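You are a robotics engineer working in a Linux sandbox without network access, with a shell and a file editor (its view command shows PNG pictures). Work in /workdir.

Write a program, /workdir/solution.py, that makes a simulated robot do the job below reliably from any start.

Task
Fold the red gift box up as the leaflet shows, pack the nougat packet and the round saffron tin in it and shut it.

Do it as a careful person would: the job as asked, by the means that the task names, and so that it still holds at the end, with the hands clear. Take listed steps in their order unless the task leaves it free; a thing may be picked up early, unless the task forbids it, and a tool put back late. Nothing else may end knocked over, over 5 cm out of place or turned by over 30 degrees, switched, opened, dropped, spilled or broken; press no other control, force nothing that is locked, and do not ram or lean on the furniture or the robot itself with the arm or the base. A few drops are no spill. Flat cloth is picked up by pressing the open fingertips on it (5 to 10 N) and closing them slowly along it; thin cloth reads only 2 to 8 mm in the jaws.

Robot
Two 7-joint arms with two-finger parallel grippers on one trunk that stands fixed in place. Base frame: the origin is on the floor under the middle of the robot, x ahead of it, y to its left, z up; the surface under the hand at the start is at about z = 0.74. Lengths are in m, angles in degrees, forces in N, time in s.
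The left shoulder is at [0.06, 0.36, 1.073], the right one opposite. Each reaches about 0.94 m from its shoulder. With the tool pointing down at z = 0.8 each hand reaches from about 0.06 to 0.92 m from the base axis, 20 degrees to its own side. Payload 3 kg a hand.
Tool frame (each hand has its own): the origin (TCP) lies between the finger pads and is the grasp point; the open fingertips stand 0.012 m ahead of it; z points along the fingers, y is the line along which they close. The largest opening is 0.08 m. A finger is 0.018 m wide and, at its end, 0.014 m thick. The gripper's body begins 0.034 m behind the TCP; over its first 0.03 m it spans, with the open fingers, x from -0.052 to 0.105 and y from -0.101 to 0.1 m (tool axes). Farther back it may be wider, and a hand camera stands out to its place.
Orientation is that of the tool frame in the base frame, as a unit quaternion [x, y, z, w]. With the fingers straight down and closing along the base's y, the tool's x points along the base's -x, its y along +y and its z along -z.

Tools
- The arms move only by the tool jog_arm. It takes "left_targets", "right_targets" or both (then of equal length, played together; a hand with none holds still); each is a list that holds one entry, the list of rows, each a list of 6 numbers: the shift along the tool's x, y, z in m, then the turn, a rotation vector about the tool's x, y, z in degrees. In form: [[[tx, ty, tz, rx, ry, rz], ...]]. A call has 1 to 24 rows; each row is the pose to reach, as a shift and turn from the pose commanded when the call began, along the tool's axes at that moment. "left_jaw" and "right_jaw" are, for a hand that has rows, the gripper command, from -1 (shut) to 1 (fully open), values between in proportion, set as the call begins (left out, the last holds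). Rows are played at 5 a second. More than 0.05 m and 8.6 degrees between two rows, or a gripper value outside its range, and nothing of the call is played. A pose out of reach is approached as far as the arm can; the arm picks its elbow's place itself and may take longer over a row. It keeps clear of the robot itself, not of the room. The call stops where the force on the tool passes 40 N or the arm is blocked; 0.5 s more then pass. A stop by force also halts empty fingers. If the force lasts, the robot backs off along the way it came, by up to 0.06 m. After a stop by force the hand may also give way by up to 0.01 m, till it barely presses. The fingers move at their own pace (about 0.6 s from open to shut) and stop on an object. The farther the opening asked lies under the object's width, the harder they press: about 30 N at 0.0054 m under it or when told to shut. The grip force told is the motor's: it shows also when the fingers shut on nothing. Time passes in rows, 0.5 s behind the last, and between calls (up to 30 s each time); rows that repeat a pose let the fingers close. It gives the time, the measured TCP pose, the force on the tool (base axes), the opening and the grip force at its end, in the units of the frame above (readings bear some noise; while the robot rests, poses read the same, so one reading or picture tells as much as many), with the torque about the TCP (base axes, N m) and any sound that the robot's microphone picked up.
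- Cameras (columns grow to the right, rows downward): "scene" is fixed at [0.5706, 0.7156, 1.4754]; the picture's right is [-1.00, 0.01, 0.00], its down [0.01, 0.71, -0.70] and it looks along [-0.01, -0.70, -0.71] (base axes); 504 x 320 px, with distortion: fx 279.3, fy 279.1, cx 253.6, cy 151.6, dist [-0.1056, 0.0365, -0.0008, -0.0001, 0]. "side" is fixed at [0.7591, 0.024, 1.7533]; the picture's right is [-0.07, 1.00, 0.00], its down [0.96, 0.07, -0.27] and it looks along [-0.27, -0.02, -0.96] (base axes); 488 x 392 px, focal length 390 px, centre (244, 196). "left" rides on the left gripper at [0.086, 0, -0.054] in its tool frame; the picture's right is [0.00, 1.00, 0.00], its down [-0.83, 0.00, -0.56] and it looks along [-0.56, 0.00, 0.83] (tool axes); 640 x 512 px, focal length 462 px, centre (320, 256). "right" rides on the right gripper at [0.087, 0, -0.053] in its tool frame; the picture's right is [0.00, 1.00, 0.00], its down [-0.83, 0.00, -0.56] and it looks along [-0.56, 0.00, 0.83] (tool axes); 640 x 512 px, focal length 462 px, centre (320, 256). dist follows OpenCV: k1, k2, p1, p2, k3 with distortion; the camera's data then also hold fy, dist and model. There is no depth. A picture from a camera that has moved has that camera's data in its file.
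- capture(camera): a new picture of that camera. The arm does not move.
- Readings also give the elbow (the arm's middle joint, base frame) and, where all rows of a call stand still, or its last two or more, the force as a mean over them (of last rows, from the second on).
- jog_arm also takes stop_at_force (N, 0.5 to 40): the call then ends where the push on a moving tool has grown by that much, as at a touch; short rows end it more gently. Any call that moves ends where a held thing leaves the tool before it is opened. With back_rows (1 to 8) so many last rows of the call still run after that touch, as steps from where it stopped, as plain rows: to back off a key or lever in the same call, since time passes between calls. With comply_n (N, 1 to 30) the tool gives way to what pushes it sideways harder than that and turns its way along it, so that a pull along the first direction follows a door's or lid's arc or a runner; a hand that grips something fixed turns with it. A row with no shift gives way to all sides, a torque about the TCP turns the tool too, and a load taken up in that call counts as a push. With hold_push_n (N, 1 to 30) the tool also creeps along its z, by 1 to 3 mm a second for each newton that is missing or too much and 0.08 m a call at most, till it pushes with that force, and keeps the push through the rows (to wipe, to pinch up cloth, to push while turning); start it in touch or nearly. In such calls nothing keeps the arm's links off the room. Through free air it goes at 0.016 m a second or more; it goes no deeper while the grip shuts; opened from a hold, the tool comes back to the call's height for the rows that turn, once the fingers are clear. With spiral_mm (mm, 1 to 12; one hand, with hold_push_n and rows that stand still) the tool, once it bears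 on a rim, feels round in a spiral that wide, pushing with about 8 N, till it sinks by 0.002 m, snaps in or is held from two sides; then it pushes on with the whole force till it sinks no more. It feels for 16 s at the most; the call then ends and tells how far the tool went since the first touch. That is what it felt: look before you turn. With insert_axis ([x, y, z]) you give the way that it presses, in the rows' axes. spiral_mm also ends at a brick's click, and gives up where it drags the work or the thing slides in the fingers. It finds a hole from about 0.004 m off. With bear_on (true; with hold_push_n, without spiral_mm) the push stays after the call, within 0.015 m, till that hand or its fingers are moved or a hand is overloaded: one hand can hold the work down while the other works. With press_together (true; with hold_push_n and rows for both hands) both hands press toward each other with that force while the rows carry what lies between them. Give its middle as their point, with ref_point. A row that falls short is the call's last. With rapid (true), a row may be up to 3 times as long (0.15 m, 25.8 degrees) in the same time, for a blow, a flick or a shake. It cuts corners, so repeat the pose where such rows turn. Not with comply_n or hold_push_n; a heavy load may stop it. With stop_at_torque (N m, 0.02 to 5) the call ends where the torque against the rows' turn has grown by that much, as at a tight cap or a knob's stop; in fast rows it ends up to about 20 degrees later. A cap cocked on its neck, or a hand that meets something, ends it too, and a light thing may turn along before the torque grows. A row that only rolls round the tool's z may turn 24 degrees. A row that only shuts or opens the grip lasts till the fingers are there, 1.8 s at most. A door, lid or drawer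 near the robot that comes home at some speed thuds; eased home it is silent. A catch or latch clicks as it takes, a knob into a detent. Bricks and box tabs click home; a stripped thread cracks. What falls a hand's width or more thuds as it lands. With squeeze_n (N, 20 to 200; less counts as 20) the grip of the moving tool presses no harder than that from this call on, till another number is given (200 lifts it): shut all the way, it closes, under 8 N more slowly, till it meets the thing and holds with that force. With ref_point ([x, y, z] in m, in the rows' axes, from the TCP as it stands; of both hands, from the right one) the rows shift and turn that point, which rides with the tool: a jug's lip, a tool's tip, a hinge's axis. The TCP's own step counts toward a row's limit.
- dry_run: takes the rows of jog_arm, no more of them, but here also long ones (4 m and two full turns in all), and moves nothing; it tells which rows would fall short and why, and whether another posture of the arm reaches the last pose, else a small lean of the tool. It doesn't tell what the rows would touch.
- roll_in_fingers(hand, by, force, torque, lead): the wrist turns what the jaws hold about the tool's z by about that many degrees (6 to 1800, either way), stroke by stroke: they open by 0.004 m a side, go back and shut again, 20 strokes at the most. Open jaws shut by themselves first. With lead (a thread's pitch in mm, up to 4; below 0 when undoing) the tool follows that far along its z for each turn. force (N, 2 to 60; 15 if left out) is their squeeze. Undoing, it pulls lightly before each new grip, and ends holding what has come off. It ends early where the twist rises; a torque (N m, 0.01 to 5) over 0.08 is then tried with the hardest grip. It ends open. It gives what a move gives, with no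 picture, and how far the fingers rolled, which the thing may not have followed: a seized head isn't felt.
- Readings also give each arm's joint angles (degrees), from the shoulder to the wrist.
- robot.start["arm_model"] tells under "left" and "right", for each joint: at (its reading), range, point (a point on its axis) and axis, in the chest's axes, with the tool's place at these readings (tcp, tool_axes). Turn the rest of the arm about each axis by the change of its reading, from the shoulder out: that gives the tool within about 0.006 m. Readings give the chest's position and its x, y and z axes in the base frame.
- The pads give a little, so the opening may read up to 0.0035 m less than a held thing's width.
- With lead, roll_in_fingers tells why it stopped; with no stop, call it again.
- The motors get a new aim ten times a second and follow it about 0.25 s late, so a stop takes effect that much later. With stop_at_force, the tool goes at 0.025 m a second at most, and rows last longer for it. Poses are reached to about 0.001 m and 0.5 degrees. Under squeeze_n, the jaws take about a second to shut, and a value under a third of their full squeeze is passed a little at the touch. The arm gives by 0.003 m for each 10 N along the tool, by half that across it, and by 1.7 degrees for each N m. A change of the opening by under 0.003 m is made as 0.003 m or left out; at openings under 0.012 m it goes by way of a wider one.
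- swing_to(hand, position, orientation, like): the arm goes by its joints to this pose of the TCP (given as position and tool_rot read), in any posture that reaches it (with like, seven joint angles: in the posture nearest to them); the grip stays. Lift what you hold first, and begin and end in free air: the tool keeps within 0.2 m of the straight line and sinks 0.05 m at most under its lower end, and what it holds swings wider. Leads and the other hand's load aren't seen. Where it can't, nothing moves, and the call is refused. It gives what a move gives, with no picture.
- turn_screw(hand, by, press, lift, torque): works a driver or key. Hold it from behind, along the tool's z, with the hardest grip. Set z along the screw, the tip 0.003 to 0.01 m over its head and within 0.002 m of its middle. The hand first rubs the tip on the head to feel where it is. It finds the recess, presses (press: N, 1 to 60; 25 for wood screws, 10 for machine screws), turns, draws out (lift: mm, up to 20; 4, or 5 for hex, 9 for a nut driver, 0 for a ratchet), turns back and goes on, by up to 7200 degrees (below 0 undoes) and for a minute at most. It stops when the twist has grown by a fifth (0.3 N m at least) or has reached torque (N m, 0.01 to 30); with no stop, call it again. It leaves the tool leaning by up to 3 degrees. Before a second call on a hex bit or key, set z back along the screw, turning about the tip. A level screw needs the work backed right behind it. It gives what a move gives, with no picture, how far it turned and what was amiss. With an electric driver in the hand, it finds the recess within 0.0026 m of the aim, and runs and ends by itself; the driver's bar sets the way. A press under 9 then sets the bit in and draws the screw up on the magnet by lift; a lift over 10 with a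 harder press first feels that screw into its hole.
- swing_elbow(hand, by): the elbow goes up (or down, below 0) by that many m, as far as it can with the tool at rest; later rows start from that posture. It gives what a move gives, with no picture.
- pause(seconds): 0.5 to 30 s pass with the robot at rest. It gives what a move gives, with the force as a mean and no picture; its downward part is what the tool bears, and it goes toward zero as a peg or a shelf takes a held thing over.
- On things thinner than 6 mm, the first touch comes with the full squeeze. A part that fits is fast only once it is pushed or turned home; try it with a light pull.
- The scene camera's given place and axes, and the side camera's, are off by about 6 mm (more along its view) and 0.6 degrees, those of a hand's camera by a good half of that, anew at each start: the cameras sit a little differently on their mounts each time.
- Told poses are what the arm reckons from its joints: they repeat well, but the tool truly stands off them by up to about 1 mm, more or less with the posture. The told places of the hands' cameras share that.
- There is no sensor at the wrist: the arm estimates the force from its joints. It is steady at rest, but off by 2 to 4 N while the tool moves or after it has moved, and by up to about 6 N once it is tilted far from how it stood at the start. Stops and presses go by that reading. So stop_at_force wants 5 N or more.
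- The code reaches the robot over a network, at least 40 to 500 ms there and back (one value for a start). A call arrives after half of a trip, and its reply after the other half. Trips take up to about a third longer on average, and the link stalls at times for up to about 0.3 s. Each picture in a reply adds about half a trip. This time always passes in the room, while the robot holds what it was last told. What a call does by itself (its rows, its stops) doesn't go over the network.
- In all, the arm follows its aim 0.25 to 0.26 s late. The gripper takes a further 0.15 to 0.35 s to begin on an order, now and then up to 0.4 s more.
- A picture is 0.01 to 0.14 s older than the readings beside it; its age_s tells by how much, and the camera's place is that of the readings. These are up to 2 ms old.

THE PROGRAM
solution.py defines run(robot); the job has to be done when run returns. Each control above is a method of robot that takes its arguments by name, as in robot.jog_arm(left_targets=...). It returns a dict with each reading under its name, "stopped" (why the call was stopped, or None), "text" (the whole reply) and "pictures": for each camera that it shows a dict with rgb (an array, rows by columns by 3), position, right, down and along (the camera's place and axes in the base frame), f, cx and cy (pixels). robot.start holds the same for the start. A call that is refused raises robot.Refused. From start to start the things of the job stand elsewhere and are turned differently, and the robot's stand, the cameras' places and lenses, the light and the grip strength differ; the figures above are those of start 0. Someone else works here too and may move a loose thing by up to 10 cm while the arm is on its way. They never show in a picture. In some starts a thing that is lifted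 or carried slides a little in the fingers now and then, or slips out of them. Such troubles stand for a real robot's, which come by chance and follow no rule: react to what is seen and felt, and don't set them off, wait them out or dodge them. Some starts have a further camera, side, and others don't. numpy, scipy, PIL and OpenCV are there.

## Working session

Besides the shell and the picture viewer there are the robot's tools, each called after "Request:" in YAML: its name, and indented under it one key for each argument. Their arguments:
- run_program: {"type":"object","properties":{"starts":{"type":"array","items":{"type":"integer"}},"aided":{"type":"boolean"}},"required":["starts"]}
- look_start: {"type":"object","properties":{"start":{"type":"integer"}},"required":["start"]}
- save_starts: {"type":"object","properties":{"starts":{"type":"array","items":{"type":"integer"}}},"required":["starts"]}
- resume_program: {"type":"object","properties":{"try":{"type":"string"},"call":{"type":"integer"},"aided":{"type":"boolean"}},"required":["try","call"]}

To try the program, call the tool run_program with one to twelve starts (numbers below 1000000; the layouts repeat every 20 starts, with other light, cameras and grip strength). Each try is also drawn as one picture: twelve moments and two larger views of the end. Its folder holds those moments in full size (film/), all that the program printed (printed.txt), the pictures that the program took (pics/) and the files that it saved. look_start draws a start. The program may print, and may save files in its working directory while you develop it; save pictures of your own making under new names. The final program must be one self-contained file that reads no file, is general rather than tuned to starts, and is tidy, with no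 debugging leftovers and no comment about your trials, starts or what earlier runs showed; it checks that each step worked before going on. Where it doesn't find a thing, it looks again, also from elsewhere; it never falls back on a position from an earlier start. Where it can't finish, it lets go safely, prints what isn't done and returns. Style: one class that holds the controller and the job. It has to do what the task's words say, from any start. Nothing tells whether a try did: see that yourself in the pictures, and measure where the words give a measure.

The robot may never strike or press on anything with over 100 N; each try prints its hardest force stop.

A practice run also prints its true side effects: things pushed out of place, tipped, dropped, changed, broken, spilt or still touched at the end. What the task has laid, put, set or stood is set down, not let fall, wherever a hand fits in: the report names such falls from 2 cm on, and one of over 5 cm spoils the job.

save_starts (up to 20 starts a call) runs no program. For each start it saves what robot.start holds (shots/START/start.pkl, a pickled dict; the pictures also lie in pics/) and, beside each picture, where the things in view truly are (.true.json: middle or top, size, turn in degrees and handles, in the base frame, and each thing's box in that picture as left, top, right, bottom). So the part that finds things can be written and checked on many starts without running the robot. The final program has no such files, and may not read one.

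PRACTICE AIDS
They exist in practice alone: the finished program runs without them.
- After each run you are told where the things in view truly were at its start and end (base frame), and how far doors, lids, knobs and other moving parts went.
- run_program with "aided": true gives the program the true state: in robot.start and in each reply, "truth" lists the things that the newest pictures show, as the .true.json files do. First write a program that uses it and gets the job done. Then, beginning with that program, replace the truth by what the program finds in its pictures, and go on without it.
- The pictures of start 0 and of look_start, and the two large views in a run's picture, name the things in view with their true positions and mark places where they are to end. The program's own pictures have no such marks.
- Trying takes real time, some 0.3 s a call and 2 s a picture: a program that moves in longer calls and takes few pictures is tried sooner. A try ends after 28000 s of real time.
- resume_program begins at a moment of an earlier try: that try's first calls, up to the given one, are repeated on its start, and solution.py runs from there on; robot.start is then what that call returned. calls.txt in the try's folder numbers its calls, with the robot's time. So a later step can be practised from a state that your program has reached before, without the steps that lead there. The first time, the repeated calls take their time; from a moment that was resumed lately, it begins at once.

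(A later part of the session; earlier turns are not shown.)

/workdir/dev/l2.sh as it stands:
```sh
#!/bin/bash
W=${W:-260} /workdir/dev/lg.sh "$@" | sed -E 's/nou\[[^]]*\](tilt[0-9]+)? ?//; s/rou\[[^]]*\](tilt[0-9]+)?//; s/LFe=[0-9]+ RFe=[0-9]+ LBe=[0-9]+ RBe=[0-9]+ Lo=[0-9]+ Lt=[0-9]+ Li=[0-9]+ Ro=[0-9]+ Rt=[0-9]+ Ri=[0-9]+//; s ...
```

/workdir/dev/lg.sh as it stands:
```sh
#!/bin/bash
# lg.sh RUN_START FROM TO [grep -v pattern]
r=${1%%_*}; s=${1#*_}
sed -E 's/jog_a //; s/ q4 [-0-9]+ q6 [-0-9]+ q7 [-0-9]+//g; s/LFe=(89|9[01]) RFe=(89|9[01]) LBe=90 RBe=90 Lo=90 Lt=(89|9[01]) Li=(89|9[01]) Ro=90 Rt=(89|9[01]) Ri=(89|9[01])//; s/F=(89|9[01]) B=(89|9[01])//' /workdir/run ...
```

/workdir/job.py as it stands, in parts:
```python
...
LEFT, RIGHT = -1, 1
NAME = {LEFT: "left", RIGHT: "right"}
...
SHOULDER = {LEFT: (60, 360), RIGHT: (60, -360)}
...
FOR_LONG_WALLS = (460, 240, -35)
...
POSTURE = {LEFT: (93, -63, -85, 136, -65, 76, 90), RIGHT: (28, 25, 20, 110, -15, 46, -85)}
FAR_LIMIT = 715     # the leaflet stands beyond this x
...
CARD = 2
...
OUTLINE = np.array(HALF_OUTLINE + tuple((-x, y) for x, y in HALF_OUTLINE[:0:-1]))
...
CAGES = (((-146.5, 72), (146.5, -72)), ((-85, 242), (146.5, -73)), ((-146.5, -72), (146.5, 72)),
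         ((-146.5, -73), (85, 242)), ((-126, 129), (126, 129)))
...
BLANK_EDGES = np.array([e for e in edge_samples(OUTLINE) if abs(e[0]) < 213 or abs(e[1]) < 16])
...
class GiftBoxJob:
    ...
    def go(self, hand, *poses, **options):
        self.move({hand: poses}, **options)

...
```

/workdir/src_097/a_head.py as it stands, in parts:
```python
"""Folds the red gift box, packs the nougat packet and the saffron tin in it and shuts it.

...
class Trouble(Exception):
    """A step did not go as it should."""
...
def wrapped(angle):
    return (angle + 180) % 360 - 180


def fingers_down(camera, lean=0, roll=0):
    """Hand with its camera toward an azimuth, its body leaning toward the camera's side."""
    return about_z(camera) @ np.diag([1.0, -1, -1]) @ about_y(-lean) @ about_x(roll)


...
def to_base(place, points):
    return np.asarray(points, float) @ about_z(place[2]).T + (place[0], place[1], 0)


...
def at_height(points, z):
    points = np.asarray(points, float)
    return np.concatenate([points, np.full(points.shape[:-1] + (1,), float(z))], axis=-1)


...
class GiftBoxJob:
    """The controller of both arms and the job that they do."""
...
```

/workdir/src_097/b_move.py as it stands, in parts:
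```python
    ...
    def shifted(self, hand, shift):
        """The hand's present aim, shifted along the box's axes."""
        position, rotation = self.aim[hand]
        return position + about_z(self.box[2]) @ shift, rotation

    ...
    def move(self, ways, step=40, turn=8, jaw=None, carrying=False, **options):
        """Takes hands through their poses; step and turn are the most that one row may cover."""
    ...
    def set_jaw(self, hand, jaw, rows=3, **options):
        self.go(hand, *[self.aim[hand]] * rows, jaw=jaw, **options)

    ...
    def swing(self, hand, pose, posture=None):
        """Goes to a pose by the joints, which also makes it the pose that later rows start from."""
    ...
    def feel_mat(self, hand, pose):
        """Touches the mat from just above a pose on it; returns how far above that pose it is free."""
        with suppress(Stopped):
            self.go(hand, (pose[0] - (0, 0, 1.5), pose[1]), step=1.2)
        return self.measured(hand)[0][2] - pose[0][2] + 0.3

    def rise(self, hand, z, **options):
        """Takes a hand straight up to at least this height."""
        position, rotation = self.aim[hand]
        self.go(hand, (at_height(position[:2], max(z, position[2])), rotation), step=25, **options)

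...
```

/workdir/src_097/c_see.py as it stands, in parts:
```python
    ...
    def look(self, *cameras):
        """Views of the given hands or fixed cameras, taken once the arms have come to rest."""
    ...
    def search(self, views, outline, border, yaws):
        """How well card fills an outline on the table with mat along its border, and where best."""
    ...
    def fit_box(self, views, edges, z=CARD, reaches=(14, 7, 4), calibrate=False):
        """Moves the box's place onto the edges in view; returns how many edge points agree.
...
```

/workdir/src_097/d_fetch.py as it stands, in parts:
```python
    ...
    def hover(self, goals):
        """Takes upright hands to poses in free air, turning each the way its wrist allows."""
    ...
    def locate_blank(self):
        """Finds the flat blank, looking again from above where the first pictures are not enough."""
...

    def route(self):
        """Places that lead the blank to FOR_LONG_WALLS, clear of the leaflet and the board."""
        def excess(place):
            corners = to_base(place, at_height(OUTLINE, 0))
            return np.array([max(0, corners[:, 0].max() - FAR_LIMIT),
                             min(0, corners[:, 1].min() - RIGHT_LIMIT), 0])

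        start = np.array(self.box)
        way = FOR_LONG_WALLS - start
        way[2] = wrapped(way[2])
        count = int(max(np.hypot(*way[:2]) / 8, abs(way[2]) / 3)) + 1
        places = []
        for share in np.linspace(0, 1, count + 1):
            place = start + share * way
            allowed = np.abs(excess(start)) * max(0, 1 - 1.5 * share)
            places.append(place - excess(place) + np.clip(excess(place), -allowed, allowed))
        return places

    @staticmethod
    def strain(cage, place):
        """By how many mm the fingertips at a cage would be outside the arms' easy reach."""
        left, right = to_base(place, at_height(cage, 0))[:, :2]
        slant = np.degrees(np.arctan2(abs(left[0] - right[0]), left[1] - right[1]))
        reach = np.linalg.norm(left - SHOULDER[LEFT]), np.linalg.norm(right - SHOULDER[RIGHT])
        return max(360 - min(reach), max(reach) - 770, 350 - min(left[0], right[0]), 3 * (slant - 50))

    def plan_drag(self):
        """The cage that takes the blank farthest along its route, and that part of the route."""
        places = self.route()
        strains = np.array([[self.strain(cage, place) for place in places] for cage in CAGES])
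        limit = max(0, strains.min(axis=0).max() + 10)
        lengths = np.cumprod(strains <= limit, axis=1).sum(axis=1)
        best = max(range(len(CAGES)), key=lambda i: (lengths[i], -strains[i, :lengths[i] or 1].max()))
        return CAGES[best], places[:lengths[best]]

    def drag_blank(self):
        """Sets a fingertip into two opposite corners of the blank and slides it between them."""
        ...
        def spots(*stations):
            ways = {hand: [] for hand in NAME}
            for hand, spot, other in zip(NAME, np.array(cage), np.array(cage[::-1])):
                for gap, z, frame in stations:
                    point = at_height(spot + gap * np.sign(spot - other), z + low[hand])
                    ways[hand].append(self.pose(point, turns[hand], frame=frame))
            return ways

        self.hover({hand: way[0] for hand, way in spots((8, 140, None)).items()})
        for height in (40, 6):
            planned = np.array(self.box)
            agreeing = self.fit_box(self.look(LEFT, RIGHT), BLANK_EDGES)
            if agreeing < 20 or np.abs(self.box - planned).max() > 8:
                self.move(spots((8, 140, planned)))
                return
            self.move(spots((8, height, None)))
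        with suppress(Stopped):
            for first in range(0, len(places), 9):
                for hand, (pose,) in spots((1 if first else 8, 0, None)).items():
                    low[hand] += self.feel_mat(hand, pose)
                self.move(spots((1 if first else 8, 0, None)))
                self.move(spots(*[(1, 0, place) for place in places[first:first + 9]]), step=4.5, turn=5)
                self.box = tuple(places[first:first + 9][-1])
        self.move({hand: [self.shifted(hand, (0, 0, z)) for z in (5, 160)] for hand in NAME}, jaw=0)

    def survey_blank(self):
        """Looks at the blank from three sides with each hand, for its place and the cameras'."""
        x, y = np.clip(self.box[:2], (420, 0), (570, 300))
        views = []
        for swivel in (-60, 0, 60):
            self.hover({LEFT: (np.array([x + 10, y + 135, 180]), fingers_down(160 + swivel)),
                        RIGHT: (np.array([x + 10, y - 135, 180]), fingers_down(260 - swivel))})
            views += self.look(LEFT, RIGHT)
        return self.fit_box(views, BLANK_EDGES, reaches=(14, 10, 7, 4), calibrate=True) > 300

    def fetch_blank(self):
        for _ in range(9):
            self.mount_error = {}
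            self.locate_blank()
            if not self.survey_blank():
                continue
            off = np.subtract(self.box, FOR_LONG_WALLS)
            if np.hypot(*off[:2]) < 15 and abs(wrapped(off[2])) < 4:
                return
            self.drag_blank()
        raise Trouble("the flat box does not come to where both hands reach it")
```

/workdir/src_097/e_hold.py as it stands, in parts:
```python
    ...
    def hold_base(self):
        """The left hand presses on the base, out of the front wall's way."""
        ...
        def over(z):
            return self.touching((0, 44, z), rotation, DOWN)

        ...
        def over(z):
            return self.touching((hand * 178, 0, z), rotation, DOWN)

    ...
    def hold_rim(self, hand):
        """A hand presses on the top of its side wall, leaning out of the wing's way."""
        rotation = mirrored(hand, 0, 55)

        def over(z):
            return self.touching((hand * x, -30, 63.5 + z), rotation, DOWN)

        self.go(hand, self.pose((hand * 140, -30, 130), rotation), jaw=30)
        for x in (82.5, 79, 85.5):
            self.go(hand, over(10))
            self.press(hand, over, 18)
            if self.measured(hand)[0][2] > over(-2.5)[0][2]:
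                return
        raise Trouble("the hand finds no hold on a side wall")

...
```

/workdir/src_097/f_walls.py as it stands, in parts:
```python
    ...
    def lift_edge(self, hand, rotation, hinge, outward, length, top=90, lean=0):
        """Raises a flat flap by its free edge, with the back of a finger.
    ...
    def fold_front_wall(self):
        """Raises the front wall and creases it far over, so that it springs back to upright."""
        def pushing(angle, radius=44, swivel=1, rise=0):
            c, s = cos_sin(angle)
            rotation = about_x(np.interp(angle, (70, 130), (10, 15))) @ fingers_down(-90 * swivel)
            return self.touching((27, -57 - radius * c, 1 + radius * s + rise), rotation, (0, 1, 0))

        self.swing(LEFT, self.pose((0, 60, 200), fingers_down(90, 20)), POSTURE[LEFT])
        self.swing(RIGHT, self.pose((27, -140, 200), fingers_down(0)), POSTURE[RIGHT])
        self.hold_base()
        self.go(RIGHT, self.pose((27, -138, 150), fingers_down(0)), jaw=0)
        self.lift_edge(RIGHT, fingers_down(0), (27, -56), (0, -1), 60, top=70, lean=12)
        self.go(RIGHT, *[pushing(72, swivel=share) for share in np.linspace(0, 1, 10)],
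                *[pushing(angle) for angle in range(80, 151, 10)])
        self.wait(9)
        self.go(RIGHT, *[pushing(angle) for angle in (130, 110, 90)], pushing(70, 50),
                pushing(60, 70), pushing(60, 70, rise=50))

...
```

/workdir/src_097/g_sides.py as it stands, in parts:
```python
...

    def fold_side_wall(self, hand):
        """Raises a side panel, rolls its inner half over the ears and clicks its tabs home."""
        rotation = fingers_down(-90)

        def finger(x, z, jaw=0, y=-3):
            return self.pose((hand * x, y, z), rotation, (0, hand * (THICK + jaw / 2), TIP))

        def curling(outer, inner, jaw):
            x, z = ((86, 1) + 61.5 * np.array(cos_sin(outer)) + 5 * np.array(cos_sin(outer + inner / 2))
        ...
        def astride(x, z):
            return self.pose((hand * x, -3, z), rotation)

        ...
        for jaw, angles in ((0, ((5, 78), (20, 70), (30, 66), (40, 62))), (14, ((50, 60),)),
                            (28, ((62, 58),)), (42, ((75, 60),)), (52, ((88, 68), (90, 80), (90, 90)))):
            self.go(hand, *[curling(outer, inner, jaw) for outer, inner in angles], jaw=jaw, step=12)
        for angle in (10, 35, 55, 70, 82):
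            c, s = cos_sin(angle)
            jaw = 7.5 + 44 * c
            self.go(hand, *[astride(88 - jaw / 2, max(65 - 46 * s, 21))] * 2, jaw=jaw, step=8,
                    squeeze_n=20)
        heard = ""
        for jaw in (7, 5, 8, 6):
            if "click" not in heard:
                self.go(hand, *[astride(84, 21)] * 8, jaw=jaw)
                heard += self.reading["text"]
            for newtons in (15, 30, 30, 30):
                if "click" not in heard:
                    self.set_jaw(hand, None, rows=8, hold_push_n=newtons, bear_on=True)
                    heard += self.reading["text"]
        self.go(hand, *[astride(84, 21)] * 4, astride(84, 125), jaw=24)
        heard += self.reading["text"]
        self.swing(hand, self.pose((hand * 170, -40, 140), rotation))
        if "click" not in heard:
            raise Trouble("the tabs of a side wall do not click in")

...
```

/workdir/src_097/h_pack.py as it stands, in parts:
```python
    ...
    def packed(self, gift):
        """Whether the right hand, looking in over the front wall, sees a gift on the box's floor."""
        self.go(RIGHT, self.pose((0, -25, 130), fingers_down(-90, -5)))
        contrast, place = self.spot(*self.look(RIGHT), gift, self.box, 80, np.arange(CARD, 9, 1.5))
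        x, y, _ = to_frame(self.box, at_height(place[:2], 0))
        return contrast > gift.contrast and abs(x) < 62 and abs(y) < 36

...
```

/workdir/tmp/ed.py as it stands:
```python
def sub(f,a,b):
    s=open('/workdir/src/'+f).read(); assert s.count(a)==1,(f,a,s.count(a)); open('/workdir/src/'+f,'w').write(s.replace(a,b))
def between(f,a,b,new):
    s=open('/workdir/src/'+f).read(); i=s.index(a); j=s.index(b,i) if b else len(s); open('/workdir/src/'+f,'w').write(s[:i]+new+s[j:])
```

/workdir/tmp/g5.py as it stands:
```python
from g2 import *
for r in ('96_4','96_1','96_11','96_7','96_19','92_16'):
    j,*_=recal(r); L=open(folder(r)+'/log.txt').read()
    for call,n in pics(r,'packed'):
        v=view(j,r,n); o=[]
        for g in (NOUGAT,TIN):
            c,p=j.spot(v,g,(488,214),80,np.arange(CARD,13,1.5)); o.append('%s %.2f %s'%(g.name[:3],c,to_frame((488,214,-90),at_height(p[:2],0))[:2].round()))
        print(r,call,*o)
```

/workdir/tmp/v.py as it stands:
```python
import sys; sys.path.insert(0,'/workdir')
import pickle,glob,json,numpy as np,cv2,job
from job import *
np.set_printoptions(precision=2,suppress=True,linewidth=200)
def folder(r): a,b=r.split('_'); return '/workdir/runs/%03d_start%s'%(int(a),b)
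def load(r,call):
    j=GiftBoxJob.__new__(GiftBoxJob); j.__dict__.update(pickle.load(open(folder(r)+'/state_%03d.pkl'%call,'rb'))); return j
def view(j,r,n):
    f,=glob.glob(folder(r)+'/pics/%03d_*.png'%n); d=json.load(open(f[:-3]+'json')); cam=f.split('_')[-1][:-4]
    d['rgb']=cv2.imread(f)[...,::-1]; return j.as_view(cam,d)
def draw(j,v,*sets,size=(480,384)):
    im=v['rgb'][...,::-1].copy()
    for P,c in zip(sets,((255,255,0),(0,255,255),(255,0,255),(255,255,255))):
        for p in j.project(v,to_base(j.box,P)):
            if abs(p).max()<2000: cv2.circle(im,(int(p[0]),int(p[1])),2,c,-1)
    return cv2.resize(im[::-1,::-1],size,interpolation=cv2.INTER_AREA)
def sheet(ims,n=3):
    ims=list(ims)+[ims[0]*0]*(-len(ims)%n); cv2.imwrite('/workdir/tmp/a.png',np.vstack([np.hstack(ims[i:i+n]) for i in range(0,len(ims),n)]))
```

View /workdir/tmp/a.png

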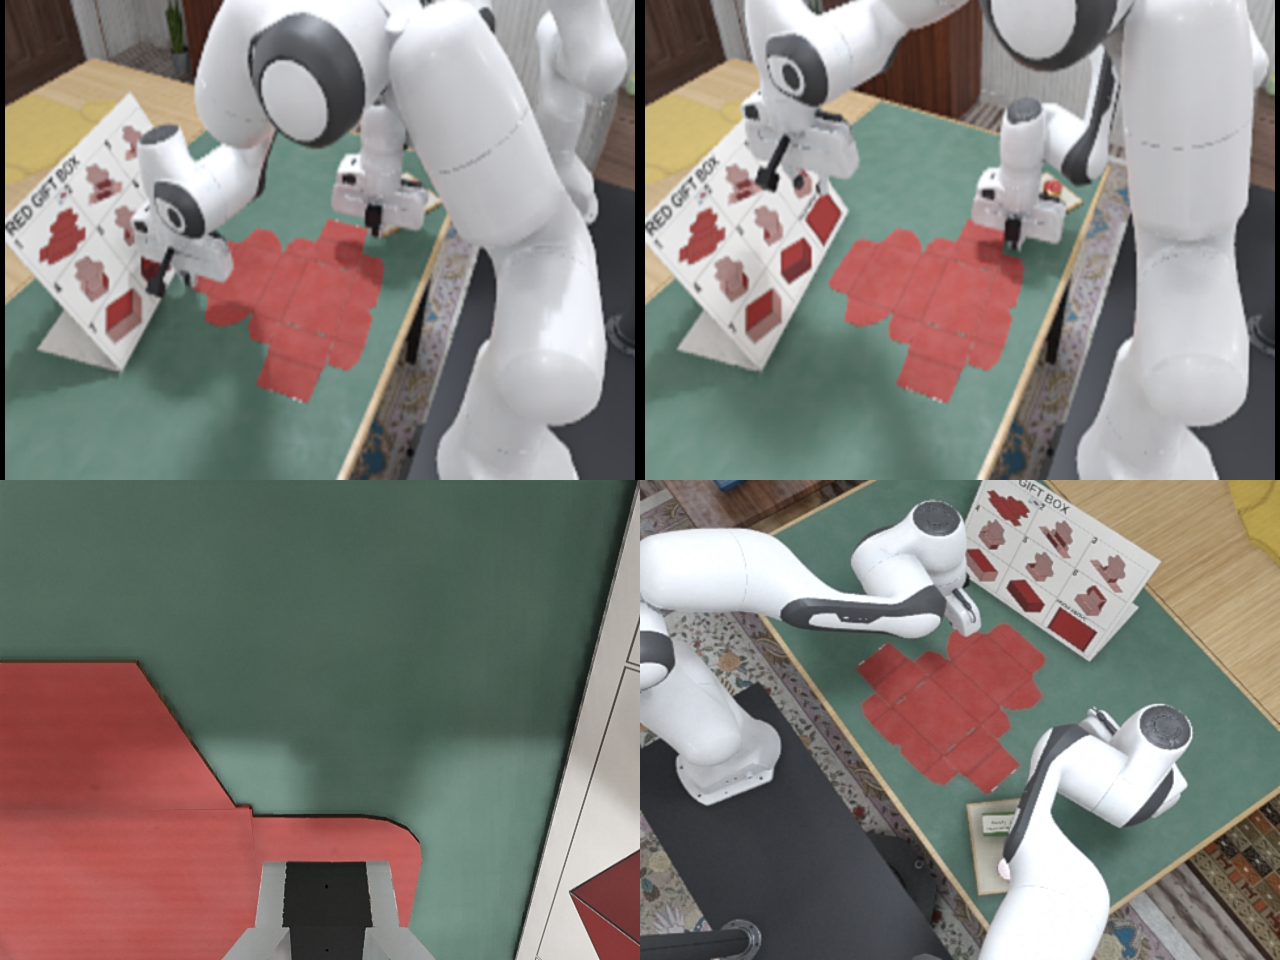

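```bash
cd /workdir; cat > tmp/e1.py <<'E'
from ed import *
between('d_fetch.py','    @staticmethod\n    def strain','    def plan_drag','''    def strain(self, cage, place):
        """By how many mm the hands at a cage would be outside easy reach or too near the leaflet."""
        left, right = to_base(place, at_height(cage, 0))[:, :2]
        slant = np.degrees(np.arctan2(abs(left[0] - right[0]), left[1] - right[1]))
        reach = np.linalg.norm(left - SHOULDER[LEFT]), np.linalg.norm(right - SHOULDER[RIGHT])
        far = max(FAR_LIMIT, to_base(self.box, at_height(OUTLINE, 0))[:, 0].max()) - 75
        return max(360 - min(reach), max(reach) - 770, 350 - min(left[0], right[0]), 3 * (slant - 50),
                   8 * (max(left[0], right[0]) - far))

''')
between('g_sides.py','        heard = ""\n','        self.go(hand, *[astride(84, 21)] * 4','''        heard = self.click_tabs(hand, astride(84, 21))
''')
sub('g_sides.py','''    def fold_side_wall(self, hand):''','''    def click_tabs(self, hand, astride):
        """Presses on a doubled side wall with the palm; returns what was heard.

        Tight jaws bring the tabs over their slots, loose ones let the inner half slide down.
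        """
        heard = ""
        for jaw in (7, 5, 8, 5, 8, 5, 8):
            for newtons in (None, 15, 28, 28):
                if "click" in heard:
                    return heard
                with suppress(Stopped):
                    if newtons:
                        self.set_jaw(hand, None, rows=8, hold_push_n=newtons, bear_on=True)
                    else:
                        self.go(hand, *[astride] * 8, jaw=jaw)
                heard += self.reading["text"]
        return heard

    def fold_side_wall(self, hand):''')
E
python tmp/e1.py; python dev/build.py; cat > tmp/g6.py <<'E'
from v import *
rng=np.random.default_rng(0)
def sim(box,show):
    j=GiftBoxJob.__new__(GiftBoxJob); j.box=box; o=[]
    for k in range(9):
        off=np.subtract(j.box,FOR_LONG_WALLS)
        if np.hypot(*off[:2])<15 and abs(wrapped(off[2]))<4: break
        cage,pl=j.plan_drag()
        if not pl: o.append('EMPTY'); break
        T=np.array([to_base(p,at_height(cage,0))[:,:2] for p in pl])
        o.append('c%d n%d s%.0f x%.0f rl%.0f'%(CAGES.index(cage),len(pl),max(j.strain(cage,p) for p in pl),T[...,0].max(),np.linalg.norm(T[:,0]-SHOULDER[LEFT],axis=1).min())); j.box=tuple(pl[-1])
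    else: o.append('FAIL')
    if show or len(o)>3 or o[-1:] in (['EMPTY'],['FAIL']): print(np.round(box),'%.0f'%to_base(box,at_height(OUTLINE,0))[:,0].max(),' | '.join(o))
for s in range(20):
    x=json.load(open(f'/workdir/shots/{s}/pics/000_scene.true.json')); x=x if isinstance(x,list) else x.get('things',x)
    b=[t for t in x if t['name']=='red gift box']
    if b: sim((b[0]['centre'][0]*1000,b[0]['centre'][1]*1000,b[0]['yaw']),1)
print()
for i in range(60): sim((rng.uniform(410,570),rng.uniform(80,300),rng.uniform(-150,35)),0)
E
python tmp/g6.py
```

```text
[552. 146.  -9.] 771 c1 n18 s-22 x685 rl448
[ 554.  267. -104.] 843 c0 n21 s-2 x659 rl362 | c1 n5 s-109 x583 rl486
[480. 201.  26.] 695 c8 n11 s30 x568 rl402 | c1 n12 s5 x613 rl355
[462. 219. -78.] 752 c0 n11 s-4 x502 rl364 | c1 n6 s-109 x587 rl486
[469. 129. -33.] 691 c1 n15 s-109 x552 rl470
[ 458.  129. -120.] 734 c4 n17 s-14 x633 rl461 | c1 n14 s-40 x637 rl486
[495. 100. -81.] 785 c0 n15 s-2 x543 rl362 | c1 n6 s-109 x584 rl486
[511. 160. -30.] 728 c1 n13 s-99 x601 rl486
[ 465.  233. -112.] 749 c4 n14 s-2 x632 rl469 | c1 n14 s-38 x643 rl486
[ 414.  266. -109.] 701 c4 n13 s-2 x586 rl462 | c1 n14 s-38 x635 rl486
[566. 224. -49.] 821 c1 n15 s-77 x693 rl486
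[454.  89. -99.] 744 c0 n18 s-4 x548 rl364 | c1 n6 s-109 x588 rl486
[533. 158. -37.] 761 c1 n15 s-96 x611 rl486
[472. 203.  -7.] 690 c1 n11 s-9 x609 rl369
[456. 185. -59.] 730 c1 n10 s-82 x620 rl486
[440. 193. -81.] 730 c0 n11 s-5 x488 rl365 | c1 n7 s-102 x592 rl486
[ 565.  160. -143.] 793 c2 n14 s-12 x639 rl372 | c0 n20 s-4 x571 rl364 | c1 n6 s-109 x588 rl486
[ 436.  295. -136.] 679 c4 n21 s-10 x617 rl469 | c0 n9 s-1 x476 rl361 | c1 n7 s-100 x587 rl486
[486. 177. -86.] 774 c0 n15 s-1 x548 rl361 | c1 n5 s-109 x582 rl486
[524. 275.  10.] 743 c8 n8 s11 x621 rl533 | c1 n10 s2 x628 rl422

[ 560.  259. -149.] 777 c2 n16 s-6 x649 rl366 | c4 n11 s-9 x610 rl476 | c0 n9 s-4 x481 rl364 | c1 n7 s-101 x590 rl486
[ 558.  293. -147.] 780 c2 n16 s-2 x643 rl362 | c4 n10 s-5 x606 rl478 | c0 n9 s-5 x481 rl365 | c1 n7 s-101 x591 rl486
```

```bash
cd /workdir; python - <<'E'
import glob,re,json,numpy as np
for f in sorted(glob.glob('runs/0[7-9]*/log.txt')):
    L=open(f).read(); parts=re.split(r'\n(?=#)',L); prev=None; o=[]
    s=int(f.split('start')[1].split('/')[0])%20
    for p in parts:
        m=re.findall(r'\n      \[([-+]\d+) ([-+]\d+) ([-+]\d+)',p)
        if m:
            e=np.array(m[-1],float)
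            if np.hypot(*e[:2])>15 and (prev is None or np.hypot(*(e-prev)[:2])>15) and not re.search('slide|drag_blank:5[34]',p.split('\n')[0]): o.append(p.split('|')[0].split('\n')[0].strip()+str(e))
            prev=e
    d={}
    for g in glob.glob(f'shots/{s}/pics/*.true.json'):
        x=json.load(open(g)); d.update({t['name']:t for t in (x if isinstance(x,list) else x.get('things',x))})
    for m in re.finditer(r'find_gift:\d+ right\n(?:      .*\n)?   spot [\d.]+ \[(.*?)\] \[(.*?)\]',L):
        tr=np.array(m.group(1).split(),float)[:2]+np.array(m.group(2).split(),float)
        k='round saffron tin' if 'pack nougat' in L[:m.start()] else 'nougat packet'
        if k in d:
            dd=tr-np.array(d[k]['centre'][:2])*1000
            if np.hypot(*dd)>5: o.append('%s moved %s'%(k[:3],dd.round()))
    if o: print(f[5:-8],o[:4])
E
```

```text
075_start16 ['#13 jog_a drag_blank:432[ 26. -40.  16.]', '#14 jog_a drag_blank:432[ 44. -84.  34.]', '#15 jog_a drag_blank:432[  42. -104.   41.]', '#29 jog_a drag_blank:432[-33. -20.  19.]']
076_start4 ['#24 jog_a drag_blank:459[ 64. -77.   2.]', '#48 jog_a drag_blank:459[ 49. -60.   1.]', '#72 jog_a drag_blank:459[ 44. -52.   1.]', '#95 jog_a drag_blank:459[ 37. -44.   1.]']
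077_start4 ['#28 jog_a drag_blank:459[-33.  58.   3.]', '#29 jog_a drag_blank:459[-52.  77.   2.]', '#122 jog_a fold_front_ear:686[11. 17. -3.]']
083_start4 ['#158 jog_a fold_back_ear:716[18. -5.  4.]']
088_start16 ['#28 jog_a drag_blank:509[ 29. -35.  15.]', '#29 jog_a drag_blank:509[ 47. -76.  31.]', '#30 jog_a drag_blank:509[ 54. -99.  37.]']
088_start4 ['#28 jog_a drag_blank:509[-47.  64.  -1.]', '#29 jog_a drag_blank:509[-64.  82.  -2.]']
091_start1 ['#28 jog_a drag_blank:529[  9. -38.  19.]', '#29 jog_a drag_blank:529[ 10. -85.  36.]', '#30 jog_a drag_blank:529[ 27. -85.  55.]', '#61 jog_a drag_blank:529[ 12. -16.  10.]']
091_start16 ['#28 jog_a drag_blank:529[ 28. -30.  14.]', '#29 jog_a drag_blank:529[ 45. -74.  31.]', '#30 jog_a drag_blank:529[ 42. -96.  38.]', '#59 jog_a drag_blank:529[-22. -23.  20.]']
091_start4 ['#28 jog_a drag_blank:529[-47.  62.   0.]', '#29 jog_a drag_blank:529[-64.  80.  -1.]']
092_start1 ['#348 jog_a packed:969[-81. -34.   7.]', 'nou moved [-66.  45.]', 'nou moved [-66.  45.]', 'nou moved [-66.  45.]']
092_start16 ['#471 jog_a fold_tuck:1058[ 5. 34.  0.]', '#492 jog_a close_lid:1095[ 7. 38.  0.]', '#498 jog_a press_lid_home:1104[ 65.   7. -52.]', '#502 jog_a is_shut:1111[ 86.   9. -36.]']
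093_start16 ['#516 jog_a stop_pressing:610[ -5. -21.  -8.]', '#532 jog_a press_lid_home:1102[ 32.  -9. -65.]']
094_start16 ['#496 jog_a rise:292[  3. -28.  -1.]']
096_start1 ['#494 jog_a press_lid_home:1123[ 3. 15.  2.]', 'nou moved [-65.  43.]', 'rou moved [-191.  298.]', 'rou moved [-191.  298.]']
096_start11 ['#249 jog_a fold_front_ear:798[-6. 18.  3.]']
096_start4 ['#453 jog_a fold_wing:1039[32. -9. -3.]']
096_start7 ['#407 jog_a press_lid_home:1123[ 4. 26. 10.]']
097_start1 ['nou moved [-64.  41.]']
```

```bash
cd /workdir; python - <<'E'
import cv2,glob,numpy as np
fs=sorted(glob.glob('runs/097_start1/pics/*scene.png'))[:4]+sorted(glob.glob('runs/097_start1/pics/*right.png'))[:8]
print([f[-13:] for f in fs])
ims=[cv2.resize(cv2.imread(f),(330,240),interpolation=cv2.INTER_AREA) for f in fs]
cv2.imwrite('tmp/a.png',np.vstack([np.hstack(ims[i:i+4]) for i in (0,4,8)]))
E
grep -E "captu.*(scene|right)" runs/097_start1/log.txt | head -12 | tr '\n' ';'; sed -n '1,40p' runs/097_start1/calls.txt | awk '{printf "%s:%s ",$1,$2}'
```

```text
['000_scene.png', '004_scene.png', '053_scene.png', '090_scene.png', '000_right.png', '003_right.png', '009_right.png', '013_right.png', '018_right.png', '023_right.png', '027_right.png', '052_right.png']
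#3 captu locate_blank:469 right;#4 captu locate_blank:469 scene;#8 captu survey_blank:550 right;#12 captu survey_blank:550 right;#16 captu survey_blank:550 right;#20 captu drag_blank:529 right;#24 captu drag_blank:529 right;#43 captu locate_blank:469 right;#44 captu locate_blank:469 scene;#49 captu survey_blank:550 right;#53 captu survey_blank:550 right;#57 captu survey_blank:550 right;1:1.4 2:1.5 3:1.8 4:2.0 5:7.0 6:8.4 7:8.6 8:8.9 9:11.2 10:12.6 11:12.8 12:13.1 13:15.5 14:16.9 15:17.0 16:17.3 17:20.1 18:21.5 19:21.7 20:22.0 21:23.4 22:24.8 23:25.0 24:25.2 25:26.4 26:28.5 27:30.7 28:31.6 29:37.0 30:40.1 31:41.2 32:42.3 33:43.2 34:48.7 35:51.2 36:52.3 37:53.4 38:54.2 39:57.4 40:60.6 
```

View /workdir/tmp/a.png

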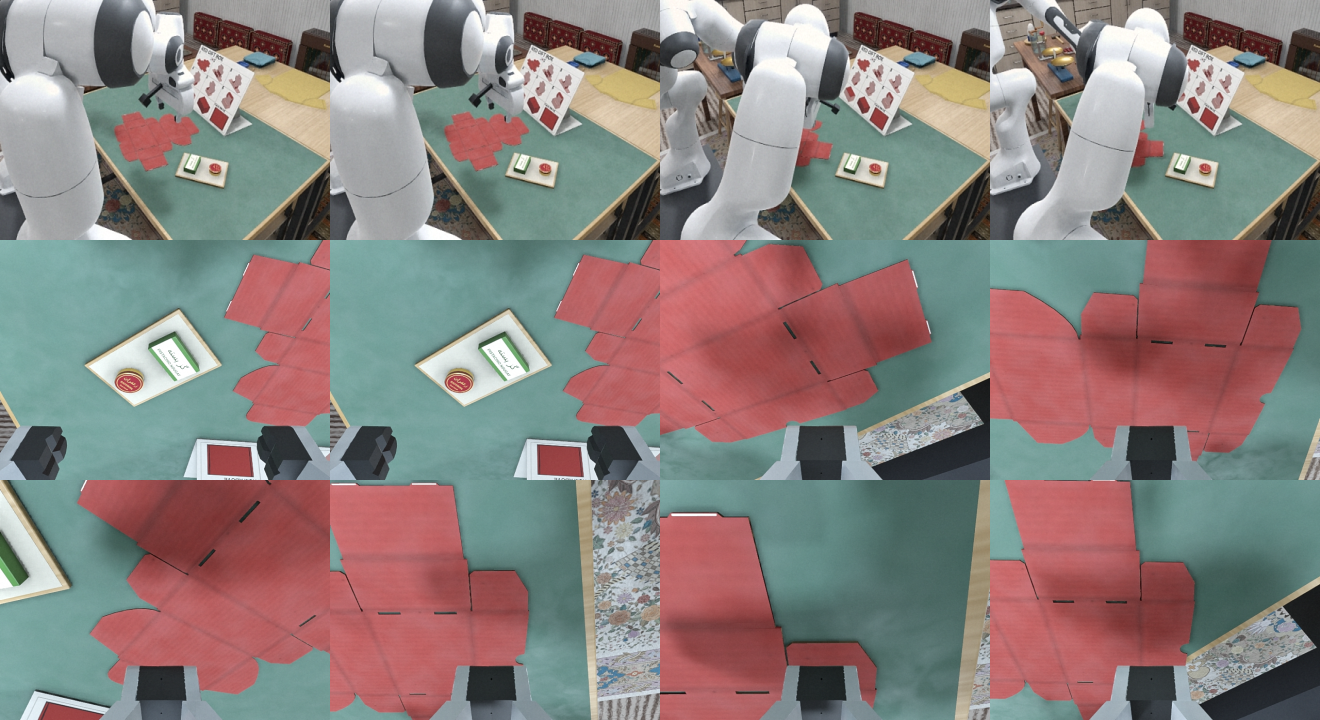

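```bash
cd /workdir; cat > tmp/e1.py <<'E'
from ed import *
between('d_fetch.py','        self.hover({hand: way[0] for','    def survey_blank','''        self.hover({hand: way[0] for hand, way in spots((8, 140, None)).items()})
        with suppress(Trouble):
            for height in (40, 6):
                self.confirm_blank()
                self.move(spots((8, height, None)), step=20)
            for first in range(0, len(places), 9):
                for hand, (pose,) in spots((1 if first else 8, 0, None)).items():
                    low[hand] += self.feel_mat(hand, pose)
                self.move(spots((1 if first else 8, 0, None)))
                self.move(spots(*[(1, 0, place) for place in places[first:first + 9]]), step=4.5, turn=5)
                self.box = tuple(places[first:first + 9][-1])
        self.move({hand: [self.shifted(hand, (0, 0, z)) for z in (5, 160)] for hand in NAME}, jaw=0)

''')
sub('d_fetch.py','''    def route(self):''','''    def confirm_blank(self):
        known = np.array(self.box)
        if self.fit_box(self.look(LEFT, RIGHT), BLANK_EDGES) < 20 or np.abs(self.box - known).max() > 8:
            raise Trouble("the flat box is no longer where it was")

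    def route(self):''')
between('d_fetch.py','    def fetch_blank',None,'''    def pin_blank(self):
        """Takes up the posture for folding; returns whether the left hand then holds the base down."""
        upright = {hand: (self.aim[hand], self.reading[NAME[hand] + "_joint angles"]) for hand in NAME}
        self.swing(LEFT, self.pose((0, 60, 200), fingers_down(90, 20)), POSTURE[LEFT])
        self.swing(RIGHT, self.pose((27, -140, 200), fingers_down(0)), POSTURE[RIGHT])
        with suppress(Trouble):
            self.hold_base()
            self.go(RIGHT, self.pose((27, -138, 150), fingers_down(0)), jaw=0)
            self.confirm_blank()
            return True
        self.rise(LEFT, 200)
        for hand in (RIGHT, LEFT):
            self.swing(hand, *upright[hand])
        return False

    def fetch_blank(self):
        for _ in range(10):
            self.mount_error = {}
            self.locate_blank()
            if not self.survey_blank():
                continue
            off = np.subtract(self.box, FOR_LONG_WALLS)
            if np.hypot(*off[:2]) > 15 or abs(wrapped(off[2])) > 4:
                self.drag_blank()
            elif self.pin_blank():
                return
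        raise Trouble("the flat box does not come to where both hands reach it")

''')
between('f_walls.py','        self.swing(LEFT, self.pose((0, 60, 200)','        self.lift_edge(RIGHT','')
sub('h_pack.py','80, np.arange(CARD, 9, 1.5))','80, np.arange(CARD, 25, 2))')
E
python tmp/e1.py; python dev/build.py; sed -i 's/np.arange(CARD,13,1.5)/np.arange(CARD,25,2)/' tmp/g5.py; time python tmp/g5.py | cut -d' ' -f1-20 | awk '{printf "%s; ",$0}' | sed 's/  */ /g'; cat > tmp/g7.py <<'E'
from p import *
# how the blank fits from the pin poses: use the refit in raise_back_wall as a stand-in
for r in ('97_2','97_4','97_1','97_13'):
    L=open(folder(r)+'/log.txt').read()
    print(r,[ (a,b) for a,b in re.findall(r'captu (\w+):\d+ right\n(?:      .*\n)?   fit (\d+)',L) if a=='refit'])
    print('   ',re.findall(r'hold_rim.*?l p\[(.*?)\]',L),re.findall(r'press:\d+ \| l p\[(.*?)\] F\[(.*?)\]',L)[-2:])
    print('   ',re.findall(r'fit \d+ \[.*?\] (\[.*?\])',L)[-3:], re.findall(r'spot ([\d.]+) \[.*?\] (\[.*?\])',L))
    print('   ',[x for x in re.findall(r'shows card (\S+) mat (\S+) edge (\S+)',L)])
E
python tmp/g7.py | sed "s/'//g; s/  */ /g"
```

```text
96_4 398 nou 0.27 [-26. 2.] saf 0.13 [-23. -29.]; 96_4 422 nou 0.27 [-25. 2.] saf 0.69 [26. 5.]; 96_1 369 nou 0.35 [-27. 4.] saf 0.13 [-25. -29.]; 96_1 392 nou 0.35 [-27. 4.] saf 0.24 [ 19. -12.]; 96_1 414 nou 0.35 [-27. 4.] saf 0.24 [ 19. -12.]; 96_11 406 nou 0.08 [-14. -44.] saf 0.13 [ 5. -31.]; 96_11 424 nou 0.08 [-32. -44.] saf 0.13 [ 5. -29.]; 96_11 447 nou 0.26 [-30. -1.] saf 0.13 [-26. 4.]; 96_11 470 nou 0.26 [-30. -1.] saf 0.70 [21. -2.]; 96_7 326 nou 0.21 [-28. -3.] saf 0.11 [-25. -26.]; 96_7 349 nou 0.21 [-28. -2.] saf 0.63 [23. -1.]; 96_19 347 nou 0.03 [-15. -49.] saf 0.14 [ 6. -28.]; 96_19 370 nou 0.30 [-30. -5.] saf 0.14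 [-27. -1.]; 96_19 396 nou 0.30 [-30. -5.] saf 0.61 [23. -3.]; 92_16 407 nou 0.30 [-27. 7.] saf 0.14 [-23. -29.]; 92_16 430 nou 0.30 [-27. 8.] saf 0.57 [25. -5.]; 97_2 [(refit, 83), (refit, 55), (refit, 39), (refit, 40), (refit, 51), (refit, 42), (refit, 42), (refit, 47), (refit, 68), (refit, 34), (refit, 34)]
 [-149 -30 136, -86 -30 89] [(-86 -30 78, -2 -3 12), (-87 -30 78, -1 -2 24)]
 [[+1 +1 -0], [+1 +0 -0], [+2 +0 +0]] [(0.27, [ 0.9 -1.4]), (0.24, [0.6 0.4]), (0.18, [-1.2 0.3]), (0.32, [ 1.1 -1. ]), (0.20, [ 1.2 -2.8]), (0.41, [ 0.2 -1. ]), (0.50, [-0.1 -0.6]), (0.60, [ 0.4 -1.5])]
 [(0.00, 0.76, 0.29), (0.00, 0.93, 0.14), (0.00, 0.98, 0.14), (0.90, 0.00, 1.00), (0.82, 0.04, 1.00), (0.91, 0.00, 1.00), (0.81, 0.06, 1.00), (0.00, 1.00, 0.00), (0.00, 1.00, 0.00), (0.00, 1.00, 0.00), (0.00, 1.00, 0.00), (1.00, 0.00, 0.00), (0.00, 1.00, 0.00), (0.00, 1.00, 0.00)]
97_4 [(refit, 66), (refit, 40), (refit, 35), (refit, 36), (refit, 47), (refit, 36), (refit, 37), (refit, 33), (refit, 66), (refit, 34), (refit, 34)]
 [-150 -30 137, -87 -30 89, -83 -29 89, -90 -30 88] [(-90 -30 78, -3 1 9), (-91 -29 78, -2 2 18)]
 [[-1 -1 +0], [-1 -1 +0], [-1 -1 +1]] [(0.18, [0.5 2.9]), (0.28, [ 0.2 -0.2]), (0.29, [2. 0.2]), (0.28, [2. 1.5]), (0.22, [-2.1 1.7]), (0.45, [2.5 0.7]), (0.46, [1.5 0.4]), (0.61, [0.6 1.8])]
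 [(0.00, 0.79, 0.29), (0.00, 0.93, 0.14), (0.00, 0.98, 0.14), (0.91, 0.00, 1.00), (0.86, 0.02, 1.00), (0.92, 0.00, 1.00), (0.88, 0.01, 1.00), (0.00, 1.00, 0.00), (1.00, 0.00, 0.00), (0.00, 1.00, 0.00), (0.00, 1.00, 0.00), (0.00, 1.00, 0.00), (1.00, 0.00, 0.00), (0.00, 1.00, 0.00), (0.00, 1.00, 0.00)]
97_1 [(refit, 80), (refit, 48), (refit, 52), (refit, 49), (refit, 51), (refit, 49), (refit, 53), (refit, 34), (refit, 62), (refit, 34), (refit, 34)]
 [-150 -30 136, -86 -30 89] [(-86 -29 78, 0 -2 14), (-86 -30 78, 1 -2 25)]
 [[+2 -1 -0], [+2 -1 -0], [+2 -1 +0]] [(0.20, [ 0. -1.7]), (0.30, [-1.7 -3.4]), (0.33, [-1.3 -2.3]), (0.35, [ 0.2 -0.5]), (0.21, [-3.9 -1. ]), (0.50, [ 0.7 -0.6]), (0.72, [-0.3 0.3]), (0.55, [-0.4 -0.5])]
 [(0.00, 0.84, 0.23), (0.00, 1.00, 0.00), (0.00, 0.98, 0.14), (0.91, 0.00, 1.00), (0.83, 0.05, 1.00), (0.90, 0.00, 1.00), (0.82, 0.04, 1.00), (0.00, 1.00, 0.00), (0.00, 1.00, 0.00), (0.00, 1.00, 0.00), (0.00, 1.00, 0.00), (1.00, 0.00, 0.00), (0.00, 1.00, 0.00), (0.00, 1.00, 0.00)]
97_13 [(refit, 78), (refit, 48), (refit, 50), (refit, 49), (refit, 41), (refit, 33), (refit, 42), (refit, 47), (refit, 68), (refit, 34), (refit, 34)]
 [-150 -30 137, -87 -30 89] [(-87 -30 78, 1 -1 12), (-87 -29 78, 1 -1 22)]
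 [[+1 -1 -0], [+0 -1 -0], [+1 -1 +1]] [(0.22, [-1.1 -0.3]), (0.29, [-1.4 1.5]), (0.29, [-1. 0.5]), (0.26, [ 0.1 -0.5]), (0.20, [-2.4 -1.1]), (0.47, [ 0.8 -0.7]), (0.38, [ 1.2 -0.3]), (0.71, [0.1 0.2])]
 [(0.00, 0.84, 0.20), (0.00, 1.00, 0.00), (0.00, 0.95, 0.29), (0.91, 0.00, 1.00), (0.86, 0.03, 1.00), (0.92, 0.00, 1.00), (0.85, 0.03, 1.00), (0.00, 1.00, 0.00), (0.00, 1.00, 0.00), (0.00, 1.00, 0.00), (0.00, 1.00, 0.00), (1.00, 0.00, 0.00), (0.00, 1.00, 0.00), (0.00, 1.00, 0.00)]
real	0m49.980s
user	0m51.611s
sys	0m0.317s
```

```bash
cd /workdir; n=$(grep -m1 hold_rim runs/097_start4/log.txt | sed -E 's/#([0-9]+).*/\1/'); dev/l2.sh 97_4 $n $((n+14)) | cut -c1-100; grep -E "felt|shows card 1.00" runs/097_start4/log.txt; grep -h felt runs/097_start{1,2,13,7}/log.txt | sed -E 's/ +felt//; s/\] .*/]/' | tr '\n' ' '
```

```text
#387 hold_rim:594 l p[-150 -30 137] F[-2 0 -2] w29 [-0 +0 +0] tuck=3 Lw=96 
#388 hold_rim:596 l p[-87 -30 89] F[-3 2 -2] w29
#389 press:276 l p[-87 -30 77] F[-1 -1 7] w29
#390 press:276 l p[-87 -30 76] F[-1 -1 19] w29 [-0 +0 +0] tuck=3 Lw=96 
#391 hold_rim:596 l p[-83 -29 89] F[-1 0 -3] w29 [-1 +0 +0] tuck=3 Lw=96 
#392 press:276 l p[-83 -30 76] F[-1 1 4] w29
#393 press:276 l p[-83 -30 74] F[-1 1 17] w29
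#394 hold_rim:596 l p[-90 -30 88] F[-1 0 -2] w29 [-1 +0 +0] tuck=3 Lw=96 
#395 press:276 l p[-90 -30 78] F[-3 1 9] w29
#396 press:276 l p[-91 -29 78] F[-2 2 18] w29
#397 release_front:624 r p[170 -71 130] F[-1 -1 1] w28
#398 fold_wing:1025 r p[240 -20 157] F[-1 0 4] w48 [-1 +0 +0] Lw=96 
#399 swing set_elbow:270 r p[240 -20 157] F[-2 -1 3] w48
#400 fold_wing:1027 r p[129 108 121] F[-1 -1 3] w48
#401 fold_wing:1028 r p[69 55 121] F[0 -2 4] w48 [-5 -2 -1 tilt1] lid=-3 Lw=96 Rw=125 
   felt +0.8 low -1.1 [-0 +1 +1] 
   felt +0.8 low -0.1 [+3 -0 +0] F=8
   felt +2.6 low 0.1 [+1 +2 +1] F=9
   felt +1.6 low -1.3 [-1 +2 -0] F=9
   shows card 1.00 mat 0.00 edge 0.00
   felt -0.2 low -1.1 [-2 +2 -0] F=9
   shows card 1.00 mat 0.00 edge 0.00
 -0.4 low 0.5 [+1 +0 +1]  +1.1 low 0.9 [+1 -1 +1]  +0.7 low 0.4 [+0 -0 -0]  +1.6 low 0.5 [+1 -1 -0]  +0.6 low 0.7 [+1 +0 -0]  -2.3 low 1.0 [+2 +2 -0]  +1.5 low 0.5 [+0 -0 +0]  -0.2 low 0.3 [+1 -1 +0]  +0.7 low 0.9 [-0 +2 +0]  -0.1 low 0.3 [+1 +1 -0]  +2.6 low 0.7 [-0 +0 +1]  +2.6 low 0.8 [-0 +1 +1]  +0.6 low 0.2 [-1 -0 +0]  +0.7 low 0.8 [-0 +0 -0]  +1.1 low 0.8 [-0 -1 +1]  +0.5 low 0.5 [+1 -0 +1] 
```

```bash
cd /workdir; cat > tmp/e1.py <<'E'
from ed import *
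sub('e_hold.py','(82.5, 79, 85.5)','(83, 86, 80)')
sub('e_hold.py','over(-2.5)','over(-3.5)')
E
python tmp/e1.py; python dev/build.py; python -c "import job"; sed -n '/def fold_front_wall/,/def raise_back/p' job.py | head -12
```

```text
    def fold_front_wall(self):
        """Raises the front wall and creases it far over, so that it springs back to upright."""
        def pushing(angle, radius=44, swivel=1, rise=0):
            c, s = cos_sin(angle)
            rotation = about_x(np.interp(angle, (70, 130), (10, 15))) @ fingers_down(-90 * swivel)
            return self.touching((27, -57 - radius * c, 1 + radius * s + rise), rotation, (0, 1, 0))

        self.lift_edge(RIGHT, fingers_down(0), (27, -56), (0, -1), 60, top=70, lean=12)
        self.go(RIGHT, *[pushing(72, swivel=share) for share in np.linspace(0, 1, 10)],
                *[pushing(angle) for angle in range(80, 151, 10)])
        self.wait(9)
        self.go(RIGHT, *[pushing(angle) for angle in (130, 110, 90)], pushing(70, 50),
```

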